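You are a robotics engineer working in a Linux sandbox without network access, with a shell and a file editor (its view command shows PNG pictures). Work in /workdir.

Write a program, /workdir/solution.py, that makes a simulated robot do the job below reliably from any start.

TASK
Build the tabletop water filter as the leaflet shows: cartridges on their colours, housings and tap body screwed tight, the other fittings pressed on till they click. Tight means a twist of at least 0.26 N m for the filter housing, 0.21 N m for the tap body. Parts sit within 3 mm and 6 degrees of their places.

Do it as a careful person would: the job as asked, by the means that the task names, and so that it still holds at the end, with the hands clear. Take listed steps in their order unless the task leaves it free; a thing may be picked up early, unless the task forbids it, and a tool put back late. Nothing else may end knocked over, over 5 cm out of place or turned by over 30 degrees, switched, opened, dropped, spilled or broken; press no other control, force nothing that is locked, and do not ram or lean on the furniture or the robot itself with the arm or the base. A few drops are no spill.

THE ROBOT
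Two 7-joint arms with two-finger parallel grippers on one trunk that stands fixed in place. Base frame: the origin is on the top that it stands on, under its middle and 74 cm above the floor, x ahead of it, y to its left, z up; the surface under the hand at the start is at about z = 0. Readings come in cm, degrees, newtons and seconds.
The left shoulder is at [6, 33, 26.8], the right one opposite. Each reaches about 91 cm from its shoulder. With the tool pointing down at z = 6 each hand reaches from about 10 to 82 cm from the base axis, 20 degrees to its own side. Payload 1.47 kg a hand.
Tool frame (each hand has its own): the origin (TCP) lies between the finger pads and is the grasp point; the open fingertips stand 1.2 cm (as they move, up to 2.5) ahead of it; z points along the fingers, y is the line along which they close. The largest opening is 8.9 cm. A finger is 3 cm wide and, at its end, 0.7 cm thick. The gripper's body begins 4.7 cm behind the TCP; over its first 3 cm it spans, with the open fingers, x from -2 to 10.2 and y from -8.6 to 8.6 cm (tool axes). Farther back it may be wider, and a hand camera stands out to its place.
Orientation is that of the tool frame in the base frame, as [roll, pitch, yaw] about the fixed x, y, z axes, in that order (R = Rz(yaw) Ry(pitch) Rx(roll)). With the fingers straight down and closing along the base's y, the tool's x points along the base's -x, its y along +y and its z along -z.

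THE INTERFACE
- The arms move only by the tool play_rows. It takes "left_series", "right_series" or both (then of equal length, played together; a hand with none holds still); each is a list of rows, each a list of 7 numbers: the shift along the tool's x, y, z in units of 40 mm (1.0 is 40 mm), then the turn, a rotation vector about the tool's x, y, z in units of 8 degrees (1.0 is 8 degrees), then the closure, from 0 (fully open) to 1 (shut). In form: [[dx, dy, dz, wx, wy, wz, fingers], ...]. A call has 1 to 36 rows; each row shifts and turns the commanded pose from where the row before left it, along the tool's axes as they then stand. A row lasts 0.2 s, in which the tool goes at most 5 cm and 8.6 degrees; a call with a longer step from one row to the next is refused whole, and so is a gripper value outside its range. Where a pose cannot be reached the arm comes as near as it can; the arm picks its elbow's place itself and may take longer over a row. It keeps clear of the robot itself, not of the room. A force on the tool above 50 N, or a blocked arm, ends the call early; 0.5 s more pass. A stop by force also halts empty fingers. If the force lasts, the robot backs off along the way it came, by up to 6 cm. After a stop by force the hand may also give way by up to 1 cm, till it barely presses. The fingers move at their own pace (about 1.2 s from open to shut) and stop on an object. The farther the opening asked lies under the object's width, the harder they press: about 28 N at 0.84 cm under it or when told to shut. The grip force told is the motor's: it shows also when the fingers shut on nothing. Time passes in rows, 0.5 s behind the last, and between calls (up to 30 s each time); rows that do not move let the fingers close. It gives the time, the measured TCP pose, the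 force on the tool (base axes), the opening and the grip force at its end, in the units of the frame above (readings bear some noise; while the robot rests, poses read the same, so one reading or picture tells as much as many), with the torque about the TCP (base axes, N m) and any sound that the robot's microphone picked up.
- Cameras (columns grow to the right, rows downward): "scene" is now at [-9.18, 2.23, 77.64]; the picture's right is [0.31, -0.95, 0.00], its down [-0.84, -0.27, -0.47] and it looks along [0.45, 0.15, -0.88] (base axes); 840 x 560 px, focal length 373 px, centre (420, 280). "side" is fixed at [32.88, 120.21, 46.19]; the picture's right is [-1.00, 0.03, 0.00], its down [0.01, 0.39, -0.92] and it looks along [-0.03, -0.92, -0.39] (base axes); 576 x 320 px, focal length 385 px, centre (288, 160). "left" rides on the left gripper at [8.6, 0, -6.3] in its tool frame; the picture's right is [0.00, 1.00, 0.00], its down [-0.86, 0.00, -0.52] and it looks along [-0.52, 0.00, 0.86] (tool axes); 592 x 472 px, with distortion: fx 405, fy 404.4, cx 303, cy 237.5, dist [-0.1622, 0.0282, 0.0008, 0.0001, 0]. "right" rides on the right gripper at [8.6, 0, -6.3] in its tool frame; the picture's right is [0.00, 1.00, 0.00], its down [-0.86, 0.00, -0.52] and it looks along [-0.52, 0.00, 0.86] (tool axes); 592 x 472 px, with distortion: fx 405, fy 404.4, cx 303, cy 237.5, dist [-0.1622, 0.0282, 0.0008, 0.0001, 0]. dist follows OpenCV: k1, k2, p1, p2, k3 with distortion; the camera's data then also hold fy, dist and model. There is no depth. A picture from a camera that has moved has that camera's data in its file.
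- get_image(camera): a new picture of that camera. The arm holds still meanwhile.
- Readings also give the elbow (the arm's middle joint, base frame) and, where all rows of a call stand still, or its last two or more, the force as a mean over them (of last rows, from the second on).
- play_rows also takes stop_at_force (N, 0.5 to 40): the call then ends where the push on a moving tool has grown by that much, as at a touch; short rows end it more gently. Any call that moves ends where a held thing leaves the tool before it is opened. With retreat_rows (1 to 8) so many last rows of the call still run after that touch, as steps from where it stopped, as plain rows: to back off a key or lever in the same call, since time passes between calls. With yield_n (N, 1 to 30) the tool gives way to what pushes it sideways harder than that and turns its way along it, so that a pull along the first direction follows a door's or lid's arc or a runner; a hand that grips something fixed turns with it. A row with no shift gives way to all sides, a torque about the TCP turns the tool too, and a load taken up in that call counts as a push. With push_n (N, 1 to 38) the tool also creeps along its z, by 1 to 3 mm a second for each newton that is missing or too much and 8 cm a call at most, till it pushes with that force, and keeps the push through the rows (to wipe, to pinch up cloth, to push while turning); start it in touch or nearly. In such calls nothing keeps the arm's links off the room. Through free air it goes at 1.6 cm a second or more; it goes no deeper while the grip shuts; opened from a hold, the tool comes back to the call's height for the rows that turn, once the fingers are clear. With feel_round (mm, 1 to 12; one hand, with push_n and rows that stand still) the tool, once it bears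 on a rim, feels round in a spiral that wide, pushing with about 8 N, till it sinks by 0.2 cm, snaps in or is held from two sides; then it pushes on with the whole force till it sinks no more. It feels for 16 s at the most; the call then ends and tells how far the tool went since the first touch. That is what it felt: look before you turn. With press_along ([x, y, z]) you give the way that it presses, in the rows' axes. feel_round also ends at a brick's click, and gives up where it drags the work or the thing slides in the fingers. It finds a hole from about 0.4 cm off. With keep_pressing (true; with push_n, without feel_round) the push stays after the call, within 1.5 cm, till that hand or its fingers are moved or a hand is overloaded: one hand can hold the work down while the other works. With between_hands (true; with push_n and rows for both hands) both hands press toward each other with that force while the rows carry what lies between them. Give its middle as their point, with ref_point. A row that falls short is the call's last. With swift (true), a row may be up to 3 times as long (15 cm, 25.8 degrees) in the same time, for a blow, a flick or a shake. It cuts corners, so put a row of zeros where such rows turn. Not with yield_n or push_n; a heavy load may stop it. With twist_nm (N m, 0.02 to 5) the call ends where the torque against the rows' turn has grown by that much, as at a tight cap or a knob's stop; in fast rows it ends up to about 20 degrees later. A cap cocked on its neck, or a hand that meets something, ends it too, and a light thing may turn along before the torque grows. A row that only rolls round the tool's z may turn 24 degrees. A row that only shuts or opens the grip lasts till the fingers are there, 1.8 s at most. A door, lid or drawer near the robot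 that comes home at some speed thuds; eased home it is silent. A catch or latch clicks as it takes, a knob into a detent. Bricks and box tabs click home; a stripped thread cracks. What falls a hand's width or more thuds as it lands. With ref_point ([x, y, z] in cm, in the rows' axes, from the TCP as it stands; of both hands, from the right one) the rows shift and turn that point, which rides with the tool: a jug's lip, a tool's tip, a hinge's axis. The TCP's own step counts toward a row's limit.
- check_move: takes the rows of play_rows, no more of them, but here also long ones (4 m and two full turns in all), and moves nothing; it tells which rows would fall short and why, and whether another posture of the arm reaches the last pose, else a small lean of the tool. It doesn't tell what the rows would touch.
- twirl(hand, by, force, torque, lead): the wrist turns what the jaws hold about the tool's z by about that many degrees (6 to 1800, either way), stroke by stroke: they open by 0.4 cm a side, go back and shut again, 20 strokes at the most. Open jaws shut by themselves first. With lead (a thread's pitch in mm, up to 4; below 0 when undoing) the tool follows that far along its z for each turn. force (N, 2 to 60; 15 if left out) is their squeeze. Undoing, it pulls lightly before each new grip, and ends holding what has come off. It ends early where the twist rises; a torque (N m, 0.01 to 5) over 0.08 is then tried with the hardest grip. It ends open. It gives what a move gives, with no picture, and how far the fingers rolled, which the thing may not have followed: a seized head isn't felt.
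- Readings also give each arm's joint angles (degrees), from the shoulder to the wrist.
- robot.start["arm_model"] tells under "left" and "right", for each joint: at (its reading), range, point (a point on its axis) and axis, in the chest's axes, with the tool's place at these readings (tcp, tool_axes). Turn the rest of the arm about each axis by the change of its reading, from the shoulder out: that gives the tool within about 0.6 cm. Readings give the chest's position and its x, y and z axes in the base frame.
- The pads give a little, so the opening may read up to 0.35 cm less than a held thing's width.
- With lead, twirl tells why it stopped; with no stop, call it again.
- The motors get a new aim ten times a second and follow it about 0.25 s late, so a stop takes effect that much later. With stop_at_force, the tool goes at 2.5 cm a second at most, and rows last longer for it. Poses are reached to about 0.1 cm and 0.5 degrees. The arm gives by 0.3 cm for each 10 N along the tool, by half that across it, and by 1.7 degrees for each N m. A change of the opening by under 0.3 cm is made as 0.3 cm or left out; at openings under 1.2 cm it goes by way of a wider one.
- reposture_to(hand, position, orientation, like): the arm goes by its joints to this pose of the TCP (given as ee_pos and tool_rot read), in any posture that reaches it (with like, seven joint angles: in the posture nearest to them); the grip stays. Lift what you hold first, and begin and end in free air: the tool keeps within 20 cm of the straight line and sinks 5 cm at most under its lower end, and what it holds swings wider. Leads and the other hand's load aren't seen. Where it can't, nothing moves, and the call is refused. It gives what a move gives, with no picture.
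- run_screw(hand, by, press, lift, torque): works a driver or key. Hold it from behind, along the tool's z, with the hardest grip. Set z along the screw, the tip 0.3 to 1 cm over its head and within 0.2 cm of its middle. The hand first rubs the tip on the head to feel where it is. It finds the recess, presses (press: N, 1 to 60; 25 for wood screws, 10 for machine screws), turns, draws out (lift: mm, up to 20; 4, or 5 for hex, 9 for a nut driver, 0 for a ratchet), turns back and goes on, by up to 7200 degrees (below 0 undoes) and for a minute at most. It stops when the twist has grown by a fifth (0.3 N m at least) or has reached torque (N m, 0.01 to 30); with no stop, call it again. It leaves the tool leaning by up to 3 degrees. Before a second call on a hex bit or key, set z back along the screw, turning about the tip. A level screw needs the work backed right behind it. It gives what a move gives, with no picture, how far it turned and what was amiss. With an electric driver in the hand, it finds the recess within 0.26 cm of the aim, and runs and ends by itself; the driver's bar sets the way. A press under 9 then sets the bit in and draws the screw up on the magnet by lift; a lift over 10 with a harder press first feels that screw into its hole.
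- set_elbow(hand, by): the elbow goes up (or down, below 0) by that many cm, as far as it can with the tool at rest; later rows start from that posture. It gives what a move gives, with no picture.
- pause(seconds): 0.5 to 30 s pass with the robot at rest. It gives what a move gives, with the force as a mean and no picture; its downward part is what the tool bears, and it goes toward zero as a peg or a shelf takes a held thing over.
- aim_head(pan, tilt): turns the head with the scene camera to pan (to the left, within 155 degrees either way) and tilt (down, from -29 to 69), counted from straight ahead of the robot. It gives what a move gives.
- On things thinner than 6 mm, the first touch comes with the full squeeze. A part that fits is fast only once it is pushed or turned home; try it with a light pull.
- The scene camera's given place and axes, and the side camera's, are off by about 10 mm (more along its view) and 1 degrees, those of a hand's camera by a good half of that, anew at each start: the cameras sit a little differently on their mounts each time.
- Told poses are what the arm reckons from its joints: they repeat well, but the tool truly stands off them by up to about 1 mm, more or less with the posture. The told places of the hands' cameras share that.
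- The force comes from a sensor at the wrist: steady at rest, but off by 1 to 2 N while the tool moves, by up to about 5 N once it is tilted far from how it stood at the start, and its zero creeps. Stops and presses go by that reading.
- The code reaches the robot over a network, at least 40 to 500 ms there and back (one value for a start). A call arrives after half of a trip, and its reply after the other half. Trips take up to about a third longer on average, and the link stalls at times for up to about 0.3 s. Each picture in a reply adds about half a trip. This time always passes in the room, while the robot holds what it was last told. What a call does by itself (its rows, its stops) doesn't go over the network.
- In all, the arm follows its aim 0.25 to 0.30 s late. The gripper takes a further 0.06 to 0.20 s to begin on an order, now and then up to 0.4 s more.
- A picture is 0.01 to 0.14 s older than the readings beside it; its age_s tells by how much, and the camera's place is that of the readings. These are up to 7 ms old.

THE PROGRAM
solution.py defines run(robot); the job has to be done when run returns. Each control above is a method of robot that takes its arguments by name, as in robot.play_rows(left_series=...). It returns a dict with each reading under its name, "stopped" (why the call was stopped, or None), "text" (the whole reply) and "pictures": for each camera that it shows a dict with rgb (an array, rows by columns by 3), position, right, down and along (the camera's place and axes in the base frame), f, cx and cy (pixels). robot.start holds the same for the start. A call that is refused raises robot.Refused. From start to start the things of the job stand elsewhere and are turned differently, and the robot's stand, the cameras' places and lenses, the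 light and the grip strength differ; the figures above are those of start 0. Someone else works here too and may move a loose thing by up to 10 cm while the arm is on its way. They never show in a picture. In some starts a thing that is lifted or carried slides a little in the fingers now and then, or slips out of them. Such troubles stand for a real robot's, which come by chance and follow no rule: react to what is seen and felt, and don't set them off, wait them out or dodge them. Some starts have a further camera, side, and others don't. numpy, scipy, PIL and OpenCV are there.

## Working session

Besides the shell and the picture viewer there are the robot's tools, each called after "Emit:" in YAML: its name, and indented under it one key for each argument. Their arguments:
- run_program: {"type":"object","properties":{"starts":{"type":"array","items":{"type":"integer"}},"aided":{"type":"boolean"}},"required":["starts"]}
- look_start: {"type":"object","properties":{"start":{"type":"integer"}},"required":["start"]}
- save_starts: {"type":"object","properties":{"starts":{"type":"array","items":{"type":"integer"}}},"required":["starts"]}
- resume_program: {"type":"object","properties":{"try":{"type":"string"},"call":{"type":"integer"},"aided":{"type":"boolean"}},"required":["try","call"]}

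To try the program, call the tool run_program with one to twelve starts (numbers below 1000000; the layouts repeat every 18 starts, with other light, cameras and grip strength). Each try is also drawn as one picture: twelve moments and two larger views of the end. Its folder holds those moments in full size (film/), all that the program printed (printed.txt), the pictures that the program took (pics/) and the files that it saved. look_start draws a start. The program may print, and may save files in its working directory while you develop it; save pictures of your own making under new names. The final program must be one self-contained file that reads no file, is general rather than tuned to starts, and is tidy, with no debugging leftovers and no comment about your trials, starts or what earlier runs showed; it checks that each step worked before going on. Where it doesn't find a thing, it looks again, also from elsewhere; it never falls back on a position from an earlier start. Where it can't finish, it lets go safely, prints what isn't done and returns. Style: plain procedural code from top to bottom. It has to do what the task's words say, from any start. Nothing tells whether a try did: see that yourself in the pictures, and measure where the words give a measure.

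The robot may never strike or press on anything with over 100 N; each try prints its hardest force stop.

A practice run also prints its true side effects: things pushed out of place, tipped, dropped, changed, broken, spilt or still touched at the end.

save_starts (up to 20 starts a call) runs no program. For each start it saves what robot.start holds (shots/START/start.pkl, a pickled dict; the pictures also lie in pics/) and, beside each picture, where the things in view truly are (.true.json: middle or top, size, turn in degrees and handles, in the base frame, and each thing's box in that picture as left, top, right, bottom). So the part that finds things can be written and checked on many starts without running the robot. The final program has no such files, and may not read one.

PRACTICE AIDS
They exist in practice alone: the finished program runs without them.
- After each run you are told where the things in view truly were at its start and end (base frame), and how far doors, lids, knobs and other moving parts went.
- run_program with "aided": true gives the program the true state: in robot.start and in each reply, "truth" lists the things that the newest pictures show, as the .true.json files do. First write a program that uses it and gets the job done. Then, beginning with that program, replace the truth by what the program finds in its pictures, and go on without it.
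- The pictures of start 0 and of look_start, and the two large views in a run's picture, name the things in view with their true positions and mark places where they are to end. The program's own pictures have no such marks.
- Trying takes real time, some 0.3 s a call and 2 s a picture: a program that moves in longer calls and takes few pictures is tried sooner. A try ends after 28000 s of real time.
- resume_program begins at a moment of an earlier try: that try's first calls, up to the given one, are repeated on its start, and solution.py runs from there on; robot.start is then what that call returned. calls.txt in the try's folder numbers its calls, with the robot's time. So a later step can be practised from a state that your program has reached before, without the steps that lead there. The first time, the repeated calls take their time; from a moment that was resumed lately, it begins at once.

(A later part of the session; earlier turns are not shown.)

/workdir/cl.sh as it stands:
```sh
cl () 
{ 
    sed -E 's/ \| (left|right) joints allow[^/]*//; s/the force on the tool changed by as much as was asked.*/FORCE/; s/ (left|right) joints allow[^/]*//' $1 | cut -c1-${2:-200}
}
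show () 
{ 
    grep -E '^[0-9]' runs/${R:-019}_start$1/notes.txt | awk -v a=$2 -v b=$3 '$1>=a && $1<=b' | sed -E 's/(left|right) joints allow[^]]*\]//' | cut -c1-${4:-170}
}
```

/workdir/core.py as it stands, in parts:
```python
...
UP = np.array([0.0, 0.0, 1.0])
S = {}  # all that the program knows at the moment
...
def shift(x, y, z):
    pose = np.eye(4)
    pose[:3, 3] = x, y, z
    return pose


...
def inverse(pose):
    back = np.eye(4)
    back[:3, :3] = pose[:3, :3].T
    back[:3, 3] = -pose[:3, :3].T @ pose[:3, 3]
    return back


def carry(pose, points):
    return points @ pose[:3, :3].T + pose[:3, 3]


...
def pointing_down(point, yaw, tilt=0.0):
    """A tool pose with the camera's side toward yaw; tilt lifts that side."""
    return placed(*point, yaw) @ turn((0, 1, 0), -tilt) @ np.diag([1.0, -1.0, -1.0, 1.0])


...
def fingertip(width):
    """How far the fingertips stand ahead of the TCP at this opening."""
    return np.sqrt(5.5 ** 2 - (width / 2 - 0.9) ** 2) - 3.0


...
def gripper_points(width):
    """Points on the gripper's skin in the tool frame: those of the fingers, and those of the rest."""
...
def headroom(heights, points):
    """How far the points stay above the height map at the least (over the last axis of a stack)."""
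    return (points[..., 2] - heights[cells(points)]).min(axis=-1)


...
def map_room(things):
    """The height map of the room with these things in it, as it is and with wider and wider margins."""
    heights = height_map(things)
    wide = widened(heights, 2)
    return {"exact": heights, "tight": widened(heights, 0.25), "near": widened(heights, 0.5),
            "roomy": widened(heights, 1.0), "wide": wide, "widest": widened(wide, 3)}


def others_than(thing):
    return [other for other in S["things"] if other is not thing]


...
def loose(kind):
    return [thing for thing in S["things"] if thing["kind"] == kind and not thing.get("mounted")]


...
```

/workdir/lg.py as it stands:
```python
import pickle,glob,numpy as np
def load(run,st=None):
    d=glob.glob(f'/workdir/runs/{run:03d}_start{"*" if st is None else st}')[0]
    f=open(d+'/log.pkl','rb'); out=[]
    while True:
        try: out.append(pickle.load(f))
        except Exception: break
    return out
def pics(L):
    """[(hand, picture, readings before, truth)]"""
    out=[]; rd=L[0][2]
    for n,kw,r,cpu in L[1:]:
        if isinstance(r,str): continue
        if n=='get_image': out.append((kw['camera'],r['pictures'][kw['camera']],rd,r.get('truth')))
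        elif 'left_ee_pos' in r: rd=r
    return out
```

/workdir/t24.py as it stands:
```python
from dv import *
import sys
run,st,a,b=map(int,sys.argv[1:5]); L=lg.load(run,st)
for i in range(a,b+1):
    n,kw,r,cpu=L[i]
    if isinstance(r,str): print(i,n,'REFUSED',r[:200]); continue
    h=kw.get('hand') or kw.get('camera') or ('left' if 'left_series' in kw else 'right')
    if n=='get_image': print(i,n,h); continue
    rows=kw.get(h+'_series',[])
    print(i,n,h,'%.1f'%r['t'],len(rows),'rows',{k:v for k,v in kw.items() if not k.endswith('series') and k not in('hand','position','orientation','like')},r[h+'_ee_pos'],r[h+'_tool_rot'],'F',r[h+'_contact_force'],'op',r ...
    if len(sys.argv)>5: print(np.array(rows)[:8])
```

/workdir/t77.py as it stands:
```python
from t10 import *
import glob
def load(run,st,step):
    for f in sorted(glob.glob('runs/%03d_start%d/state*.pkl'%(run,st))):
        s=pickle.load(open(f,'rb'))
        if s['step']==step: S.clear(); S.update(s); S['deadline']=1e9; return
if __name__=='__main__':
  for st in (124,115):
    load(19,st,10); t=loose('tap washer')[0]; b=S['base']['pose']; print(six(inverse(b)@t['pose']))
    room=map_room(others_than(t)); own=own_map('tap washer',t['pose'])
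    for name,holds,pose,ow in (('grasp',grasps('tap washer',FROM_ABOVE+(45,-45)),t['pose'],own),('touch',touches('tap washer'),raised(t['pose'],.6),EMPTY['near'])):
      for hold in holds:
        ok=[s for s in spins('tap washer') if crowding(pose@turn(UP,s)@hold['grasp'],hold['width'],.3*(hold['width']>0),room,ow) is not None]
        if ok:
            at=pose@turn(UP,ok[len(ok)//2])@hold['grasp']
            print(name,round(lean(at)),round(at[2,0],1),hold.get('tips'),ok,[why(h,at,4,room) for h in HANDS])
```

```bash
cd /workdir; ls runs/019_start124/pics | grep png | sed -n '50,62p' | tr '\n' ' '; cat mont.py; python3 - <<'EOF'
import lg,cv2,numpy as np
ims=[]
for st,ns in ((124,(286,288)),(115,(282,284))):
    L=lg.load(19,st)
    for n in ns:
        r=L[n][2]; p=list(r['pictures'].values())[0]['rgb']; ims.append(cv2.rotate(p[...,::-1].copy(),cv2.ROTATE_180))
cv2.imwrite('v/a.jpg',np.vstack([np.hstack(ims[:2]),np.hstack(ims[2:])]))
EOF
```

```text
196_right.png 202_left.png 210_left.png 214_left.png 217_left.png 221_left.png 223_left.png 248_left.png 250_left.png 254_left.png 257_left.png 279_left.png 281_left.png import sys, cv2, numpy as np
def mont(files,out,cols=2,scale=1.0,labels=True):
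    ims=[cv2.imread(f) if isinstance(f,str) else f for f in files]
    ims=[cv2.resize(i,None,fx=scale,fy=scale,interpolation=cv2.INTER_AREA if scale<1 else cv2.INTER_CUBIC) for i in ims]
    h=max(i.shape[0] for i in ims); w=max(i.shape[1] for i in ims)
    rows=(len(ims)+cols-1)//cols
    M=np.zeros((rows*h,cols*w,3),np.uint8)
    for k,i in enumerate(ims):
        r,c=divmod(k,cols); M[r*h:r*h+i.shape[0],c*w:c*w+i.shape[1]]=i
        if labels and isinstance(files[k],str): cv2.putText(M,files[k][-32:],(c*w+3,r*h+12),0,0.4,(0,255,255),1)
    cv2.imwrite(out,M)
if __name__=='__main__':
    mont(sys.argv[4:],sys.argv[1],int(sys.argv[2]),float(sys.argv[3]))
```

```bash
cd /workdir; cat > t78.py <<'EOF'
from t77 import *
load(19,115,10); t=loose('tap washer')[0]; b=S['base']['pose']; room=map_room(others_than(t))
print([(u['kind'][:6],(inverse(b)@u['pose'])[:3,3].round(1)) for u in S['things'] if u['kind'] in('housing','tap washer','green cartridge')])
p=(inverse(b)@t['pose'])[:3,3]
for tilt in (0,15,-15,30,-30,-40,45,55):
  o=''
  for yaw in (-180,-135,-90,-45,0,45,90,135):
    at=b@pointing_down(p+.6*UP,yaw,tilt)@shift(1.5*np.sign(tilt),0,-fingertip(0)); f,r=(carry(at,q) for q in gripper_points(0))
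    o+=' %5.1f/%5.1f'%(headroom(room['tight'],f),headroom(room['near'],r))
  print(tilt,o)
EOF
python3 t78.py
```

```text
[('housin', array([5.1, 3.3, 4.2])), ('housin', array([-11.9,   3.3,   4.2])), ('housin', array([-3.4,  3.3,  4.2])), ('green ', array([5.1, 3.3, 3.7])), ('tap wa', array([ 5.8, -1.4,  3.8]))]
0    0.6/ -5.2  -9.2/ -5.2   0.6/ -2.6 -10.0/ -5.2   0.6/ -5.2  -9.2/ -5.2   0.6/ -2.6 -10.0/ -5.2
15    0.6/ -5.4  -6.6/ -5.4  -0.4/ -2.9  -5.7/ -5.4   0.6/ -5.4  -8.8/ -5.0  -9.4/  0.2  -9.4/ -4.6
-15    0.6/ -5.4  -8.8/ -5.0  -9.4/  2.8  -9.4/ -4.6   0.6/ -5.4  -6.6/ -5.4  -0.4/ -3.3  -5.7/ -5.4
30    0.6/ -5.1  -8.5/ -5.9  -7.0/ -5.9  -7.7/ -5.9   0.6/ -5.9  -8.9/ -4.4  -8.9/  1.4  -8.9/  1.4
-30    0.6/ -7.6  -8.9/ -4.4  -8.9/  4.2  -8.9/  2.5   0.6/ -5.1  -8.5/ -5.9  -7.0/ -5.9  -7.7/ -7.6
-40    0.6/ -6.1  -8.1/  1.2  -8.5/  4.1  -8.5/  0.7   0.6/ -5.1  -8.7/ -6.3  -8.0/ -6.3  -8.0/ -9.4
45    0.6/ -4.5  -8.8/ -6.6  -8.2/ -6.6  -8.8/ -6.6   0.6/ -6.4  -7.8/  2.4  -8.4/  2.4  -8.4/  2.4
55    0.6/  2.7  -9.0/ -7.2  -8.5/ -7.3  -9.0/ -7.3   0.6/ -6.0  -7.1/  3.0  -7.5/  3.1  -7.5/  3.4
```

View /workdir/v/a.jpg

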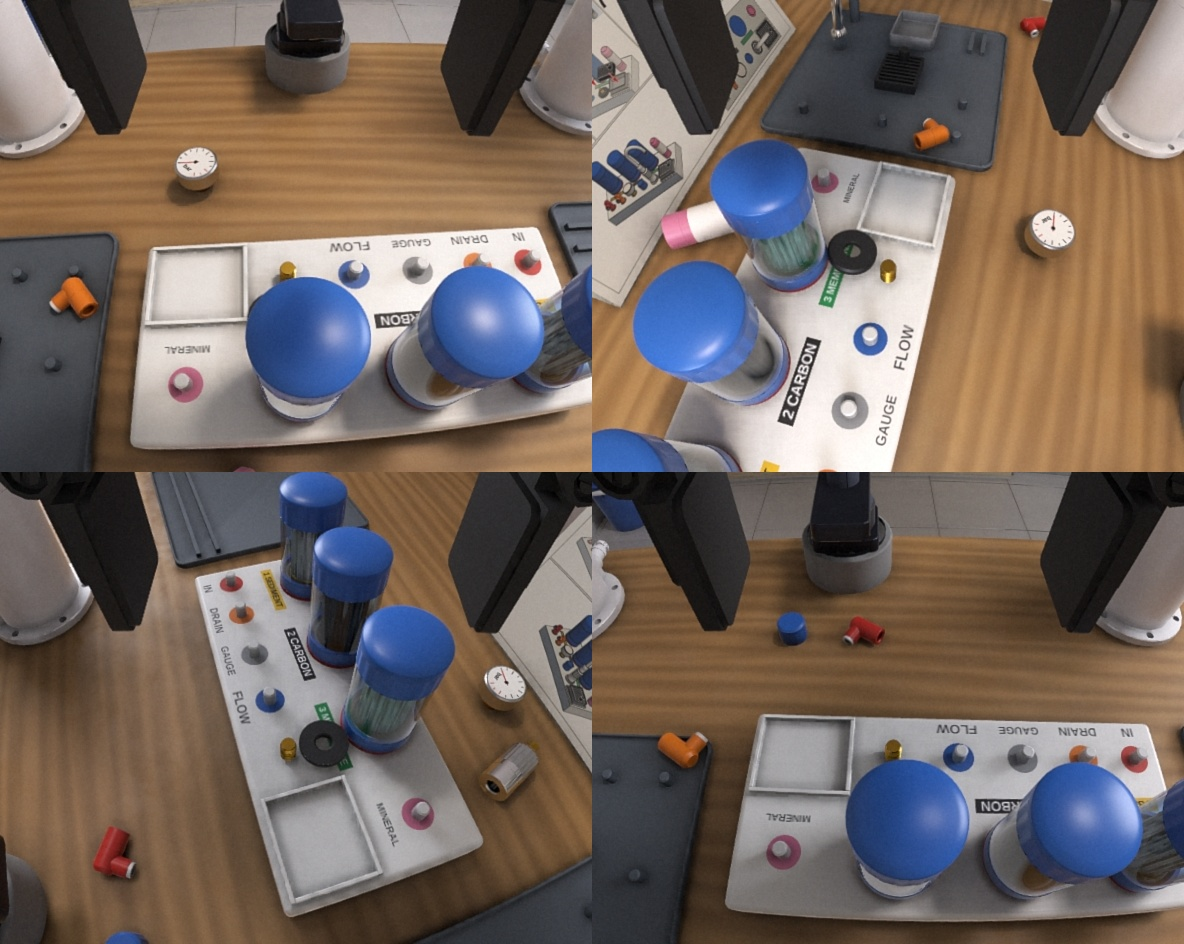

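```bash
cd /workdir; . ./cl.sh; show 26 0 999 | grep -E 'dragged|result|ERROR' | cut -c1-130; show 124 455 590 150
```

```text
48 104 dragged red elbow [-5.80 1.55 0] [0.40 0 0 0 0.07 -0.01] None
53 111 result red elbow 0 [[[-0.24 -0.77 0.06] -0.04]]
57 124 dragged flow knob [-5.20 -3.00 0] [2.00 1.30 6.50 0.02 -0.07 0.03] None
62 133 result flow knob 1.00 [[[-4.35 -2.74 0] 1.00]]
70 154 dragged gauge [-3.89 3.89 0] [1.30 -1.50 4.30 -0.06 -0.01 -0.01] None
75 164 result gauge 1.00 [[[-3.69 3.64 0] 1.00]]
79 178 dragged green cartridge [-4.24 -4.24 0] [-0.50 -0.60 2.60 -0.05 -0.04 -0.01] None
84 186 result green cartridge 1.00 [[[-4.17 -4.14 -2.71] 0]]
92 204 dragged drip grid [4.24 4.24 0] [-0.20 -0.60 4.20 0.06 0.05 0] None
97 215 result drip grid 1.00 [[[4.12 4.27 0] 1.00]]
105 233 dragged housing [0 3.50 0] [1.30 -0.50 3.10 0.02 0 0.01] None
110 242 result housing 0 [[[8.36 -4.92 2.30] 1.00] [[8.33 -13.6 2.30] 1.00] [[-1.16 1.21 0] 0]]
117 259 dragged tap washer [-4.24 -4.24 0] [-0.60 -1.00 4.20 -0.03 0.01 -0.02] stopped in row 10 (right hand): the force on the to
122 269 result tap washer 1.00 [[[-1.55 -1.63 -0.39] 0.99]]
127 282 dragged mineral cartridge [0 -3.50 0] [0.30 0.50 4.70 -0.02 0.02 0] None
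132 289 result mineral cartridge 0 [[[-0.11 -3.09 0] 0]]
136 299 dragged tap body [-1.25 -2.17 0] [2.30 1.80 5.20 0 -0.03 0] None
141 308 result tap body 0 [[[-1.49 -1.26 0] 0]]
145 319 dragged orange elbow [-1.55 -5.80 0] [-0.20 -0.10 -0.10 0.01 -0.02 -0.01] stopped in row 4 (right hand): the force on the 
150 328 result orange elbow 0 [[[-0.01 -0.18 0.05] -0.04]]
455 972 touch drip grid 1.05 [0 -0.12] [0 0.70 1.10 -0.01 0.06 0] 
457 974 felt drip grid 1.08 [-0.08 -0.20] 
459 978 touch drip grid 1.14 [-0.25 0.07] [0.90 0.40 1.60 0.06 0.14 -0.01] 
461 980 felt drip grid 1.11 [-0.25 -0.02] 
463 984 touch drip grid 0.44 [0.39 0.07] [0.30 -0.20 1.10 0.02 0.03 0] 
466 987 base base 0.59 64 [0.03 0.07 -0.01 0 0 0.05]
468 990 after drip grid 0.74 [-0.15 0.09 0.02 -0.70 -0.23 0.32] true None
468 990 PLAN tap body right False 30.0 30.0 2.80 0.80 [11.5 -49.5 1.40]
473 1002 see tap body 0.48 [-0.02 0.04 0.15 0.13 -0.01 0] 1
474 1006 down tap body -0.03 [0.07 -0.01 -0.01 -0.02 0.01 -0.20] None
475 1007 grip tap body 2.75 28.2
476 1009 LOST it has slipped out of the fingers  / stopped in row 4 (right hand): the held thing left the tool; the commanded pose is now the measured
480 1016 finds tap body [[0.69 [3.66 -41.8 1.37] 0.03]]
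480 1016 PLAN tap body right False 40.0 0 6.30 0.80 [0.63 -41.0 1.40]
483 1022 see tap body 0.69 [-0.05 0.02 0.09 -0.45 0.09 -0.01] 1
484 1026 down tap body 0.05 [0.07 0.01 -0.12 0.03 0.19 0.14] None
485 1028 grip tap body 6.40 27.6
486 1030 LOST it has slipped out of the fingers  / stopped in row 5 (right hand): the held thing left the tool; the commanded pose is now the measured
490 1038 finds tap body [[0.45 [18.7 -61.5 2.33] -0.05]]
496 1054 finds tap body [[0.24 [42.3 -43.8 1.64] 0.04]]
516 1093 finds tap body [[0.27 [-3.18 59.9 1.73] 0.06]]
542 1138 finds tap body [[0.19 [32.4 -61.6 1.93] 0.01]]
562 1178 finds tap body [[0.28 [61.2 -61.3 1.73] 0]]
588 1222 finds tap body [[0.25 [33.1 -61.6 1.96] 0]]
588 1222 ERROR tap body Trouble('no tap body was found')  
588 1222 PLAN flow knob right True 0 0.05 2.80 0.80 [46.8 -12.1 0.01]
```

```bash
cd /workdir; ls runs/019_start124/film; python3 - <<'EOF'
import lg,cv2,numpy as np
L=lg.load(19,124); ims=[]
N=[n for n in range(470,530) if L[n][0]=='get_image']; print(N)
for n in N[:12]:
    p=list(L[n][2]['pictures'].values())[0]['rgb']; im=cv2.resize(cv2.rotate(p[...,::-1].copy(),cv2.ROTATE_180),None,fx=.7,fy=.7,interpolation=cv2.INTER_AREA); cv2.putText(im,str(n),(3,15),0,.6,(0,255,255),2); ims.append(im)
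cv2.imwrite('v/a.jpg',np.vstack([np.hstack(ims[i:i+4]) for i in range(0,12,4)]))
EOF
```

```text
00_0s.png
01_53s.png
02_108s.png
03_175s.png
04_289s.png
05_449s.png
06_626s.png
07_861s.png
08_1061s.png
09_1308s.png
10_1528s.png
11_1849s.png
[473, 478, 480, 483, 488, 490, 492, 494, 496, 500, 502, 504, 506, 510, 512, 514, 516, 521, 523, 525, 527, 529]
```

View /workdir/v/a.jpg

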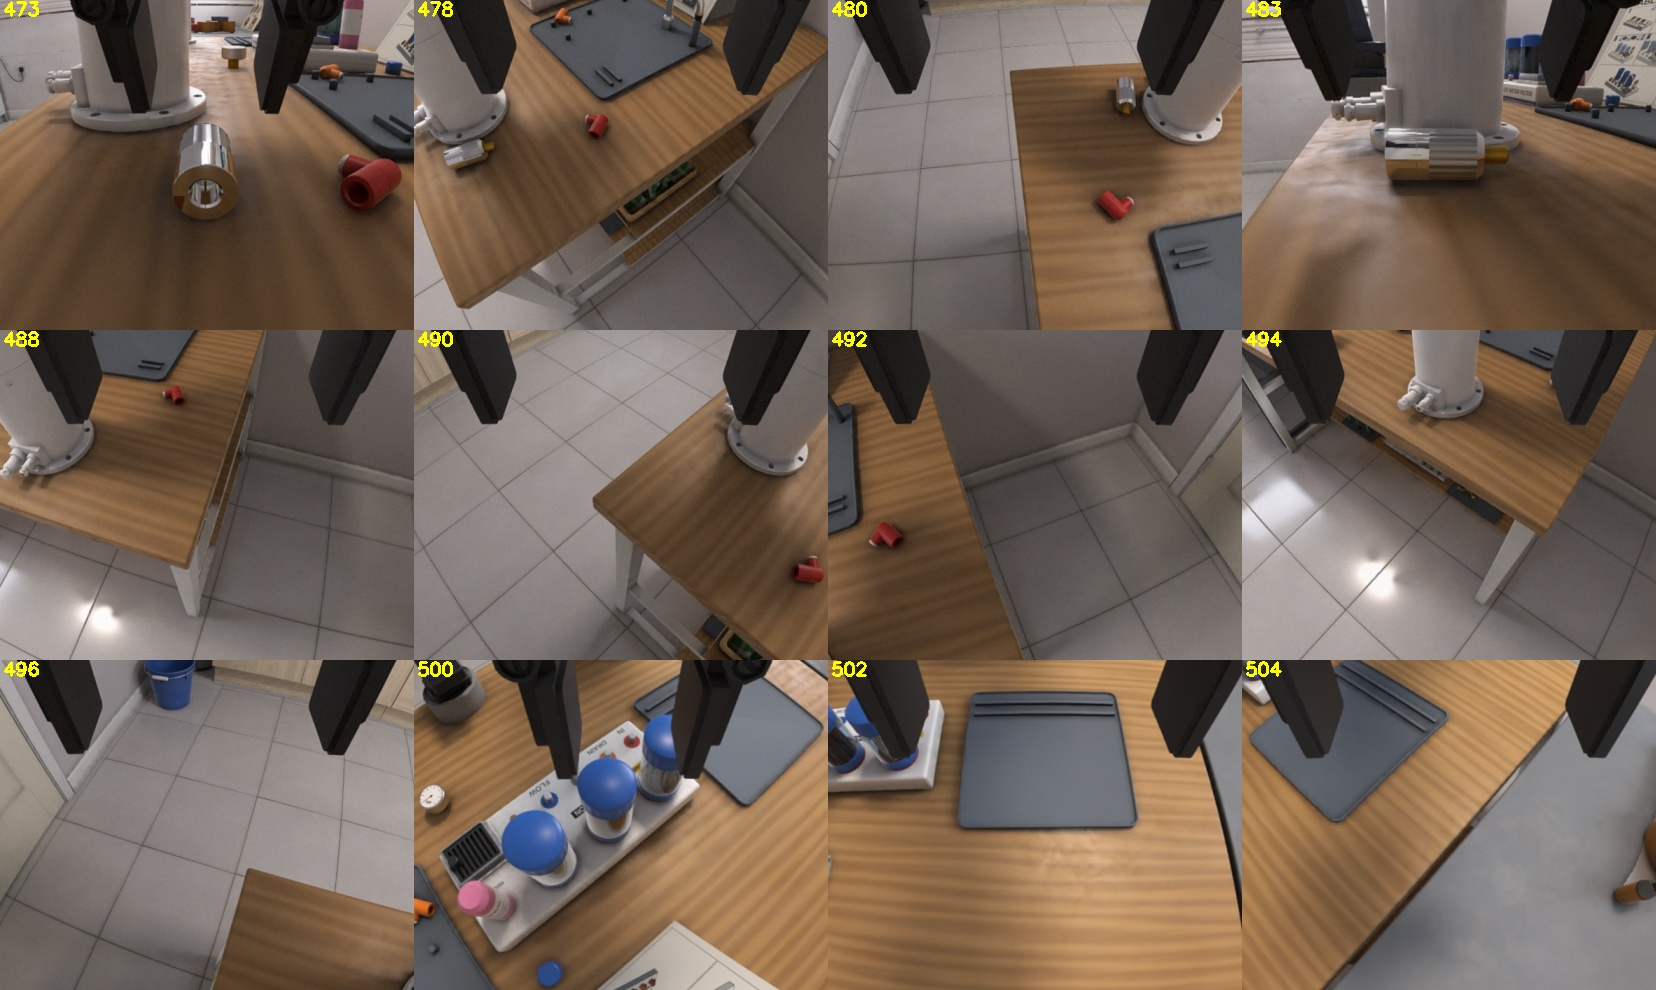

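```bash
cd /workdir; . ./cl.sh; show 115 655 1009 160 | grep -vE ' (base base|push|felt|touch|held|set|after) '; python3 - <<'EOF'
import cv2,numpy as np,glob
F=[f for f in sorted(glob.glob('runs/019_start115/o/*_see.jpg')) if int(f[-12:-8])>655]
print([f[-12:-8] for f in F])
ims=[]
for f in F[:12]:
    im=cv2.resize(cv2.imread(f)[40:520,60:660],None,fx=.68,fy=.68,interpolation=cv2.INTER_AREA); cv2.putText(im,f[-12:-8],(3,15),0,.6,(0,255,255),2); ims.append(im)
ims+=[ims[0]*0]*(12-len(ims))
cv2.imwrite('v/a.jpg',np.vstack([np.hstack(ims[i:i+4]) for i in range(0,12,4)]))
EOF
```

```text
655 1468 DROPPED orange elbow [26.6 19.2 18.1]
655 1468 LOST test drop 
657 1472 finds orange elbow [[0.49 [24.6 19.7 4.77] -0.05] [0.26 [23.0 18.3 2.05] -0.99]]
657 1472 PLAN orange elbow right False 21.7 20.8 2.80 0.80 [22.8 19.3 4.81]
659 1480 see orange elbow 0.37 [0.07 -0.32 0.12 4.45 -0.07 -25.2] 1
659 1480 MOVED the orange elbow lies differently
659 1480 PLAN orange elbow right False 20.3 20.8 2.80 0.80 [23.0 19.6 4.95]
671 1509 see orange elbow 0.18 [0.14 0.30 0.16 -3.35 -1.53 -24.8] 1
671 1509 LOST the orange elbow is not where it was 
671 1509 finds orange elbow []
671 1509 finds orange elbow []
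698 1564 finds orange elbow [[0.51 [24.4 19.4 4.34] 0.01] [0.33 [24.7 19.2 5.48] -1.00]]
722 1617 finds orange elbow [[0.45 [25.1 18.6 5.45] 1.00] [0.31 [24.8 19.4 5.50] -0.99]]
749 1668 finds orange elbow [[0.36 [24.3 19.9 4.53] -0.10] [0.28 [24.5 19.5 5.64] -0.99]]
749 1668 ERROR orange elbow Trouble('no orange elbow was found')  
749 1668 PLAN red elbow right False 16.0 16.0 3.40 0.80 [11.9 3.45 0.90]
755 1689 see red elbow 0.69 [-0.01 0.05 -0.06 -0.47 -0.16 0.04] 1
756 1693 down red elbow -0.03 [0.03 0.03 0.02 0.19 0.09 0.05] None
757 1695 grip red elbow 3.41 27.9
762 1709 PLAN red elbow right False 45.3 45.0 2.80 0.80 [13.5 10.2 0.90]
766 1717 see red elbow 0.75 [0.01 -0.13 0.02 0.83 0.04 -0.01] 1
767 1720 down red elbow 1.16 [0.73 -0.04 -0.91 0.13 -0.76 -0.10] stopped in row 9 (right hand): the force on the tool changed by as much as was asked; the comma
767 1720 TROUBLE the fingers met something beside the red elbow  / stopped in row 9 (right hand): the force on the tool changed by as much as was asked; the com
768 1721 PLAN red elbow left False 45.3 45.0 2.80 0.80 [13.4 10.3 0.89]
778 1743 see red elbow 0.71 [-0.01 -0.04 0.05 0.31 0 -0.04] 1
779 1746 down red elbow 1.32 [-0.06 0.04 -1.95 -0.09 -0.12 0.29] stopped in row 10 (left hand): the force on the tool changed by as much as was asked; the comma
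779 1746 TROUBLE the fingers met something beside the red elbow  / stopped in row 10 (left hand): the force on the tool changed by as much as was asked; the com
780 1748 PLAN red elbow left False 3.81 4.00 3.40 0.80 [13.4 10.4 0.88]
784 1757 see red elbow 0.71 [0.03 -0.07 -0.01 -0.48 0 0.01] 1
785 1760 down red elbow -0.02 [0.03 0.05 0.01 0.13 0.21 -0.34] None
786 1762 grip red elbow 3.41 27.6
791 1772 PLAN red elbow left False 20.9 70.0 2.80 0.50 [43.6 11.6 0.90]
793 1777 see red elbow 0.71 [-0.01 0.12 -0.12 1.12 0.30 -0.18] 1
794 1781 down red elbow 0.04 [-0.01 0 -0.04 -0.05 0.01 0.05] None
795 1782 grip red elbow 2.79 27.5
804 1803 PLAN red elbow right True 0 0.08 1.80 0.80 [45.3 12.3 0.01]
812 1822 see red elbow 0.72 [-0.10 0.10 -0.03 -0.02 0.05 1.53] 1
813 1825 down red elbow -0.03 [-0.03 0 0.03 0.15 -0.02 0.34] None
814 1826 grip red elbow 1.79 27.9
833 1854 PLAN gauge right True 0 0.07 4.00 0.80 [47.0 4.24 0.01]
835 1862 see gauge 0.55 [-0.11 0 -0.04 0.18 -0.18 -0.73] 1
836 1865 down gauge -0.03 [0.02 0 0.03 0.08 0.04 0.01] None
837 1867 grip gauge 3.96 27.7
839 1874 DROPPED gauge [26.9 13.8 13.8]
839 1874 LOST test drop 
843 1884 finds orange elbow [[0.39 [24.6 18.6 5.42] -0.13] [0.28 [25.0 19.2 5.07] -1.00]]
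843 1884 finds gauge [[0.34 [26.9 12.7 5.28] 1.00] [0.61 [28.6 12.5 5.69] -0.03]]
867 1948 finds orange elbow [[0.41 [21.6 21.6 1.04] 0.01] [0.30 [24.7 19.3 5.49] -0.99]]
867 1948 finds gauge [[0.54 [29.5 11.4 5.40] 0.99] [0.20 [46.6 -51.6 2.05] 0.49]]
867 1948 NO PLAN gauge [29.4 11.3 3.84 -1.85 5.85 0.75]
873 1984 bear gauge right 0.19 0 [-0.30 -0.10 0.80 0.02 -0.01 0.01]
874 1988 dragged gauge [-6.00 0 0] [0.20 0 0.20 0.01 0.04 0.01] None
875 1989 LOST the gauge has been dragged 
879 1995 finds orange elbow [[0.49 [24.9 19.9 5.73] -0.14] [0.24 [25.3 19.2 5.38] -1.00]]
879 1995 finds gauge [[0.39 [26.8 0.75 5.64] 1.00] [0.45 [27.7 12.8 5.36] 0.47]]
885 2020 finds gauge [[0.27 [28.8 15.1 5.76] 1.00] [0.46 [27.6 12.8 5.39] 0.48]]
908 2068 finds gauge [[0.28 [24.9 11.0 1.87] 0.99] [0.46 [27.6 12.8 5.40] 0.48]]
934 2119 finds gauge [[0.26 [24.9 11.1 1.81] 0.99] [0.46 [27.7 12.8 5.41] 0.48]]
956 2176 finds gauge [[0.50 [28.3 12.1 5.41] 0.99] [0.20 [40.6 15.8 1.86] 0.47]]
956 2176 PLAN gauge right True 5.94 0.07 4.00 0.80 [28.2 12.0 3.84]
961 2193 see gauge 0.21 [-0.23 -0.27 -0.04 -0.57 -0.77 9.06] 1
962 2196 down gauge -0.07 [0.01 0 0.07 0.27 0.23 0.12] None
963 2198 grip gauge 3.31 27.3
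963 2198 TROUBLE the fingers did not get the gauge 
965 2203 PLAN gauge right True 12.2 15.1 4.00 0.80 [28.0 11.7 3.84]
967 2211 see gauge 0.36 [-0.38 0.14 -0.01 -0.09 -0.11 1.29] 1
968 2214 down gauge 0.01 [-0.01 0.01 -0.01 -0.04 -0.11 -0.06] None
969 2216 grip gauge 2.00 27.4
969 2216 TROUBLE the fingers did not get the gauge 
971 2219 PLAN gauge left True 5.92 0.07 4.00 0.80 [27.6 11.8 3.84]
979 2237 see gauge 0.29 [0.56 0.49 0.07 -0.42 -0.41 5.09] 1
980 2241 down gauge 0.11 [-0.01 -0.06 -0.11 -0.15 -0.01 0.56] None
981 2242 grip gauge 2.16 27.9
981 2242 TROUBLE the fingers did not get the gauge 
983 2245 PLAN gauge left True 13.3 15.1 4.00 0.80 [28.1 12.4 3.83]
988 2255 see gauge 0.38 [-0.58 0.19 -0.01 -0.17 -0.23 2.70] 1
989 2258 down gauge 0.01 [-0.04 0 -0.02 0.18 -0.10 0.26] None
990 2260 grip gauge 2.04 28.1
990 2260 TROUBLE the fingers did not get the gauge 
992 2263 PLAN gauge right True 6.00 0.07 4.00 0.80 [27.4 12.4 3.84]
1000 2279 see gauge 0.33 [0.71 -0.46 0.07 -4.71 -6.10 2.93] 1
1001 2282 down gauge 0.04 [0 0 -0.04 0.08 0.17 0.18] None
1002 2284 grip gauge 2.08 27.7
1002 2284 TROUBLE the fingers did not get the gauge 
1004 2287 PLAN gauge left True 9.65 0.07 4.00 0.80 [28.3 12.2 3.91]
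1009 2301 ERROR gauge TimeoutError('cap') "solution.py", line 418, in command
['0659', '0671', '0755', '0766', '0778', '0784', '0793', '0812', '0835', '0961', '0967', '0979', '0988', '1000']
```

View /workdir/v/a.jpg

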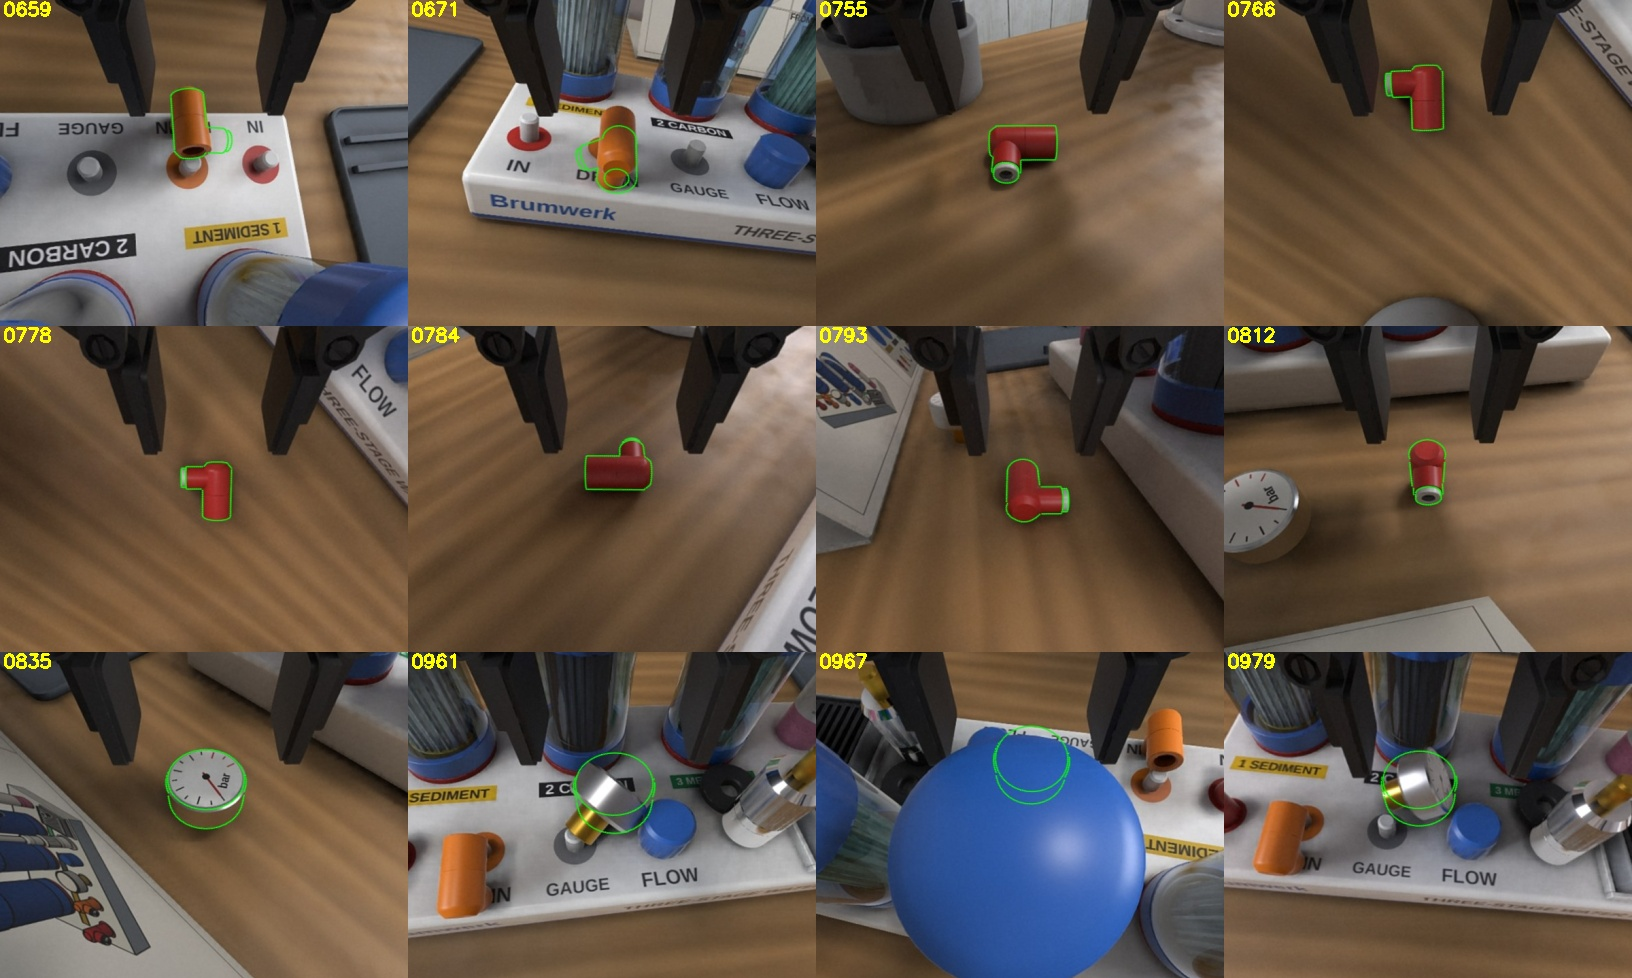

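```bash
cd /workdir; . ./cl.sh; python3 t24.py 19 115 765 768 | cut -c1-260;  python3 t24.py 19 115 777 779 | cut -c1-260; show 117 222 252 230;  python3 t24.py 19 117 232 237 | cut -c1-330; show 117 285 300
```

```text
765 play_rows right 1716.7 4 rows {} [15.91, 13.01, 6.61] [-170.9, -44.6, -146.6] F [-0.6, -0.9, -2.0] op 4.45 0.1  
766 get_image right
767 play_rows right 1719.7 11 rows {'stop_at_force': 6} [15.73, 13.4, 4.35] [-171.4, -43.9, -144.9] F [-1.1, -1.0, -1.0] op 4.45 0.0  stopped in row 9 (right hand): the force on the tool changed by as muc
768 play_rows right 1720.8 1 rows {} [15.77, 13.25, 6.66] [-171.6, -44.5, -144.9] F [-0.7, -1.2, -2.0] op 4.45 0.0  
777 play_rows left 1743.1 3 rows {} [18.17, 15.87, 6.77] [-171.5, -44.4, -144.9] F [-0.1, -0.7, -0.4] op 4.39 0.0  
778 get_image left
779 play_rows left 1746.4 15 rows {'stop_at_force': 6} [16.64, 14.41, 4.5] [-171.1, -44.5, -145.3] F [-1.4, -0.1, 2.8] op 4.39 0.2  stopped in row 10 (left hand): the force on the tool changed by as muc
224 510 stroke housing 96.0 1086.1 0.83 [-0.02 -0.08 -0.13] [-0.80 -0.40 1.10 -0.09 0.13 -0.23] True
225 511 twist 0.31 -16.3 
226 512 twist -0.10 -17.3 
227 513 twist 0.14 -18.9 
228 514 twist 0.61 -20.3 
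232 518 base base 0.63 66 [-0.01 0 0 0 0 -0.16]
232 518 after housing 0.76 [0 0.08 0.16 0.40 -0.06 0.98] true None
232 518 PLAN tap washer left True 30.0 30.0 3.80 0.80 [21.2 -35.7 1.20]
234 523 fell short left 0 left hand out of reach, approached as far as the arm can: row 2 (row 2: the arm would meet the other arm; short by 2.8 cm and 0.0 degrees) / 
236 527 fell short left 1 left hand out of reach, approached as far as the arm can: row 7 (row 7: the arm would meet the other arm; short by 2.6 cm and 0.0 degrees) / 
246 551 fell short left 2 left hand out of reach, approached as far as the arm can: row 2 (row 2: the arm would meet the other arm; short by 2.8 cm and 0.0 degrees) / 
248 555 fell short left 3 left hand out of reach, approached as far as the arm can: row 7 (row 7: the arm would meet the other arm; short by 2.3 cm and 0.0 degrees) / 
249 557 TROUBLE there is no free way for the left hand 
250 558 PLAN tap washer right True 30.0 30.0 3.80 0.80 [21.2 -35.7 1.20]
232 get_image left
233 reposture_to left 521.6 0 rows {} [25.14, -31.25, 17.14] [-179.9, -29.9, -130.9] F [0.7, -0.4, 0.0] op 6.51 0.0  
234 play_rows left 522.7 4 rows {} [23.63, -32.95, 13.18] [-179.9, -29.9, -130.9] F [0.1, -0.5, 0.2] op 5.44 0.0  
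235 play_rows left 524.9 4 rows {'stop_at_force': 8} [26.09, -30.4, 13.17] [166.4, -26.9, -102.6] F [0.5, -0.4, 0.0] op 5.44 0.0  
236 play_rows left 527.0 9 rows {} [23.55, -33.09, 13.06] [179.9, -30.1, -130.8] F [0.5, -0.4, 0.3] op 5.44 0.1  
237 play_rows left 528.6 4 rows {} [27.15, -28.79, 22.63] [179.9, -30.1, -130.7] F [0.5, -0.4, 0.6] op 5.44 0.1  
292 652 see tap washer 0.46 [-0.07 0.01 0.03 0.15 -0.40 0.40] 1
293 655 down tap washer -0.02 [-0.04 -0.03 0.02 -0.29 -0.13 -0.06] None
294 657 grip tap washer 3.72 25.9
297 666 held tap washer 0.39 [0.06 0 0.02 -0.04 1.17 0.43] | 0.58 [-0.62 0 0.77 -0.13 1.28 0.87]
297 666 base base 0.65 171 [-0.04 0.03 0.06 -0.02 -0.01 -0.05]
299 668 held tap washer 0.58 [-0.01 0 0.01 -0.02 -0.03 0.05] | 0.58 [-0.09 0.01 0.12 -0.06 -0.35 -0.03]
299 668 base base 0.66 168 [0.01 0.02 0.01 -0.01 -0.01 -0.04]
300 670 touch tap washer 1.21 [-0.03 0.01] [-0.10 -0.40 0 0.03 -0.03 0.02] 
```

```bash
cd /workdir; . ./cl.sh; python3 - <<'EOF'
import lg
for st,ns in ((117,(234,236)),(120,(175,177,190,192))):
    L=lg.load(19,st)
    for n in ns:
        r=L[n][2]; print(st,n,L[n][0],r if isinstance(r,str) else ([l for l in r['text'].split('\n') if 'reach' in l or 'stopp' in l],r['left_joint angles'],r['right_joint angles'],r['left_ee_pos'],r['right_ee_pos']))
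EOF
show 120 160 200 150
```

```text
117 234 play_rows (['left hand out of reach, approached as far as the arm can: row 2 (row 2: the arm would meet the other arm; short by 2.8 cm and 0.0 degrees)'], [64.5, 38.2, 5.2, 85.5, 32.6, 46.6, -83.4], [-111.1, -7.3, -3.5, 89.7, -0.4, 97.7, 0.4], [23.63, -32.95, 13.18], [-11.77, -70.99, 44.05])
117 236 play_rows (['left hand out of reach, approached as far as the arm can: row 7 (row 7: the arm would meet the other arm; short by 2.6 cm and 0.0 degrees)'], [64.4, 38.6, 5.4, 85.1, 32.7, 46.7, -83.3], [-111.1, -7.3, -3.5, 89.7, -0.4, 97.7, 0.4], [23.55, -33.09, 13.06], [-11.76, -70.99, 44.05])
120 175 play_rows (['right hand out of reach, approached as far as the arm can: row 8 (row 8: the arm would meet the other arm; short by 1.5 cm and 1.0 degrees)'], [-110.6, -7.6, -3.7, 90.1, -0.6, 97.3, 0.6], [67.8, 24.6, 10.2, 81.7, -4.6, 74.1, 10.9], [-11.64, 71.08, 44.03], [20.82, 24.63, 24.62])
120 177 play_rows (['right hand out of reach, approached as far as the arm can: row 2 (row 2: the arm would meet the other arm; short by 2.3 cm and 1.0 degrees)'], [-110.6, -7.6, -3.7, 90.1, -0.6, 97.3, 0.6], [67.3, 23.5, 11.1, 83.5, -4.6, 73.4, 9.5], [-11.64, 71.07, 44.02], [20.32, 24.22, 24.6])
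120 190 reposture_to it found no way there; nothing moved
120 192 play_rows (['right hand out of reach, approached as far as the arm can: row 3 (row 3: the arm would meet the other arm; short by 2.7 cm and 4.0 degrees)'], [-110.4, -7.6, -3.9, 90.2, -0.7, 97.2, 0.6], [71.5, 24.3, 5.2, 80.3, -2.2, 75.8, 3.0], [-11.68, 71.09, 43.95], [20.84, 24.49, 25.54])
161 308 held housing 0.43 [0.13 0 0 0.03 0.77 0.08] | 0.53 [0.02 0 0.21 0.07 1.23 0.12]
162 311 set housing 0.20
164 313 PLAN housing right True 0 0.06 5.60 0.80 [39.3 13.8 0]
172 331 see housing 0.61 [0 0.02 0.09 0.35 0.13 -3.72] 1
173 335 down housing 0.11 [0.13 0.14 -0.11 -0.19 0.05 -0.05] None
174 337 grip housing 5.57 27.1
175 339 fell short right 0 right hand out of reach, approached as far as the arm can: row 8 (row 8: the arm would meet the other arm; short by 1.5 cm 
177 342 fell short right 1 right hand out of reach, approached as far as the arm can: row 2 (row 2: the arm would meet the other arm; short by 2.3 cm 
190 359 fell short right 2 
192 363 fell short right 3 right hand out of reach, approached as far as the arm can: row 3 (row 3: the arm would meet the other arm; short by 2.7 cm 
193 365 TROUBLE there is no free way for the right hand 
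197 371 held housing 0.55 [-0.17 -0.01 -0.05 -0.04 0.38 -0.17] | 0.56 [-0.14 -0.01 -0.11 -0.02 0.28 0.67]
198 374 set housing 0.18
200 376 PLAN housing right True 0 0.06 5.60 0.80 [34.8 12.3 0]
```

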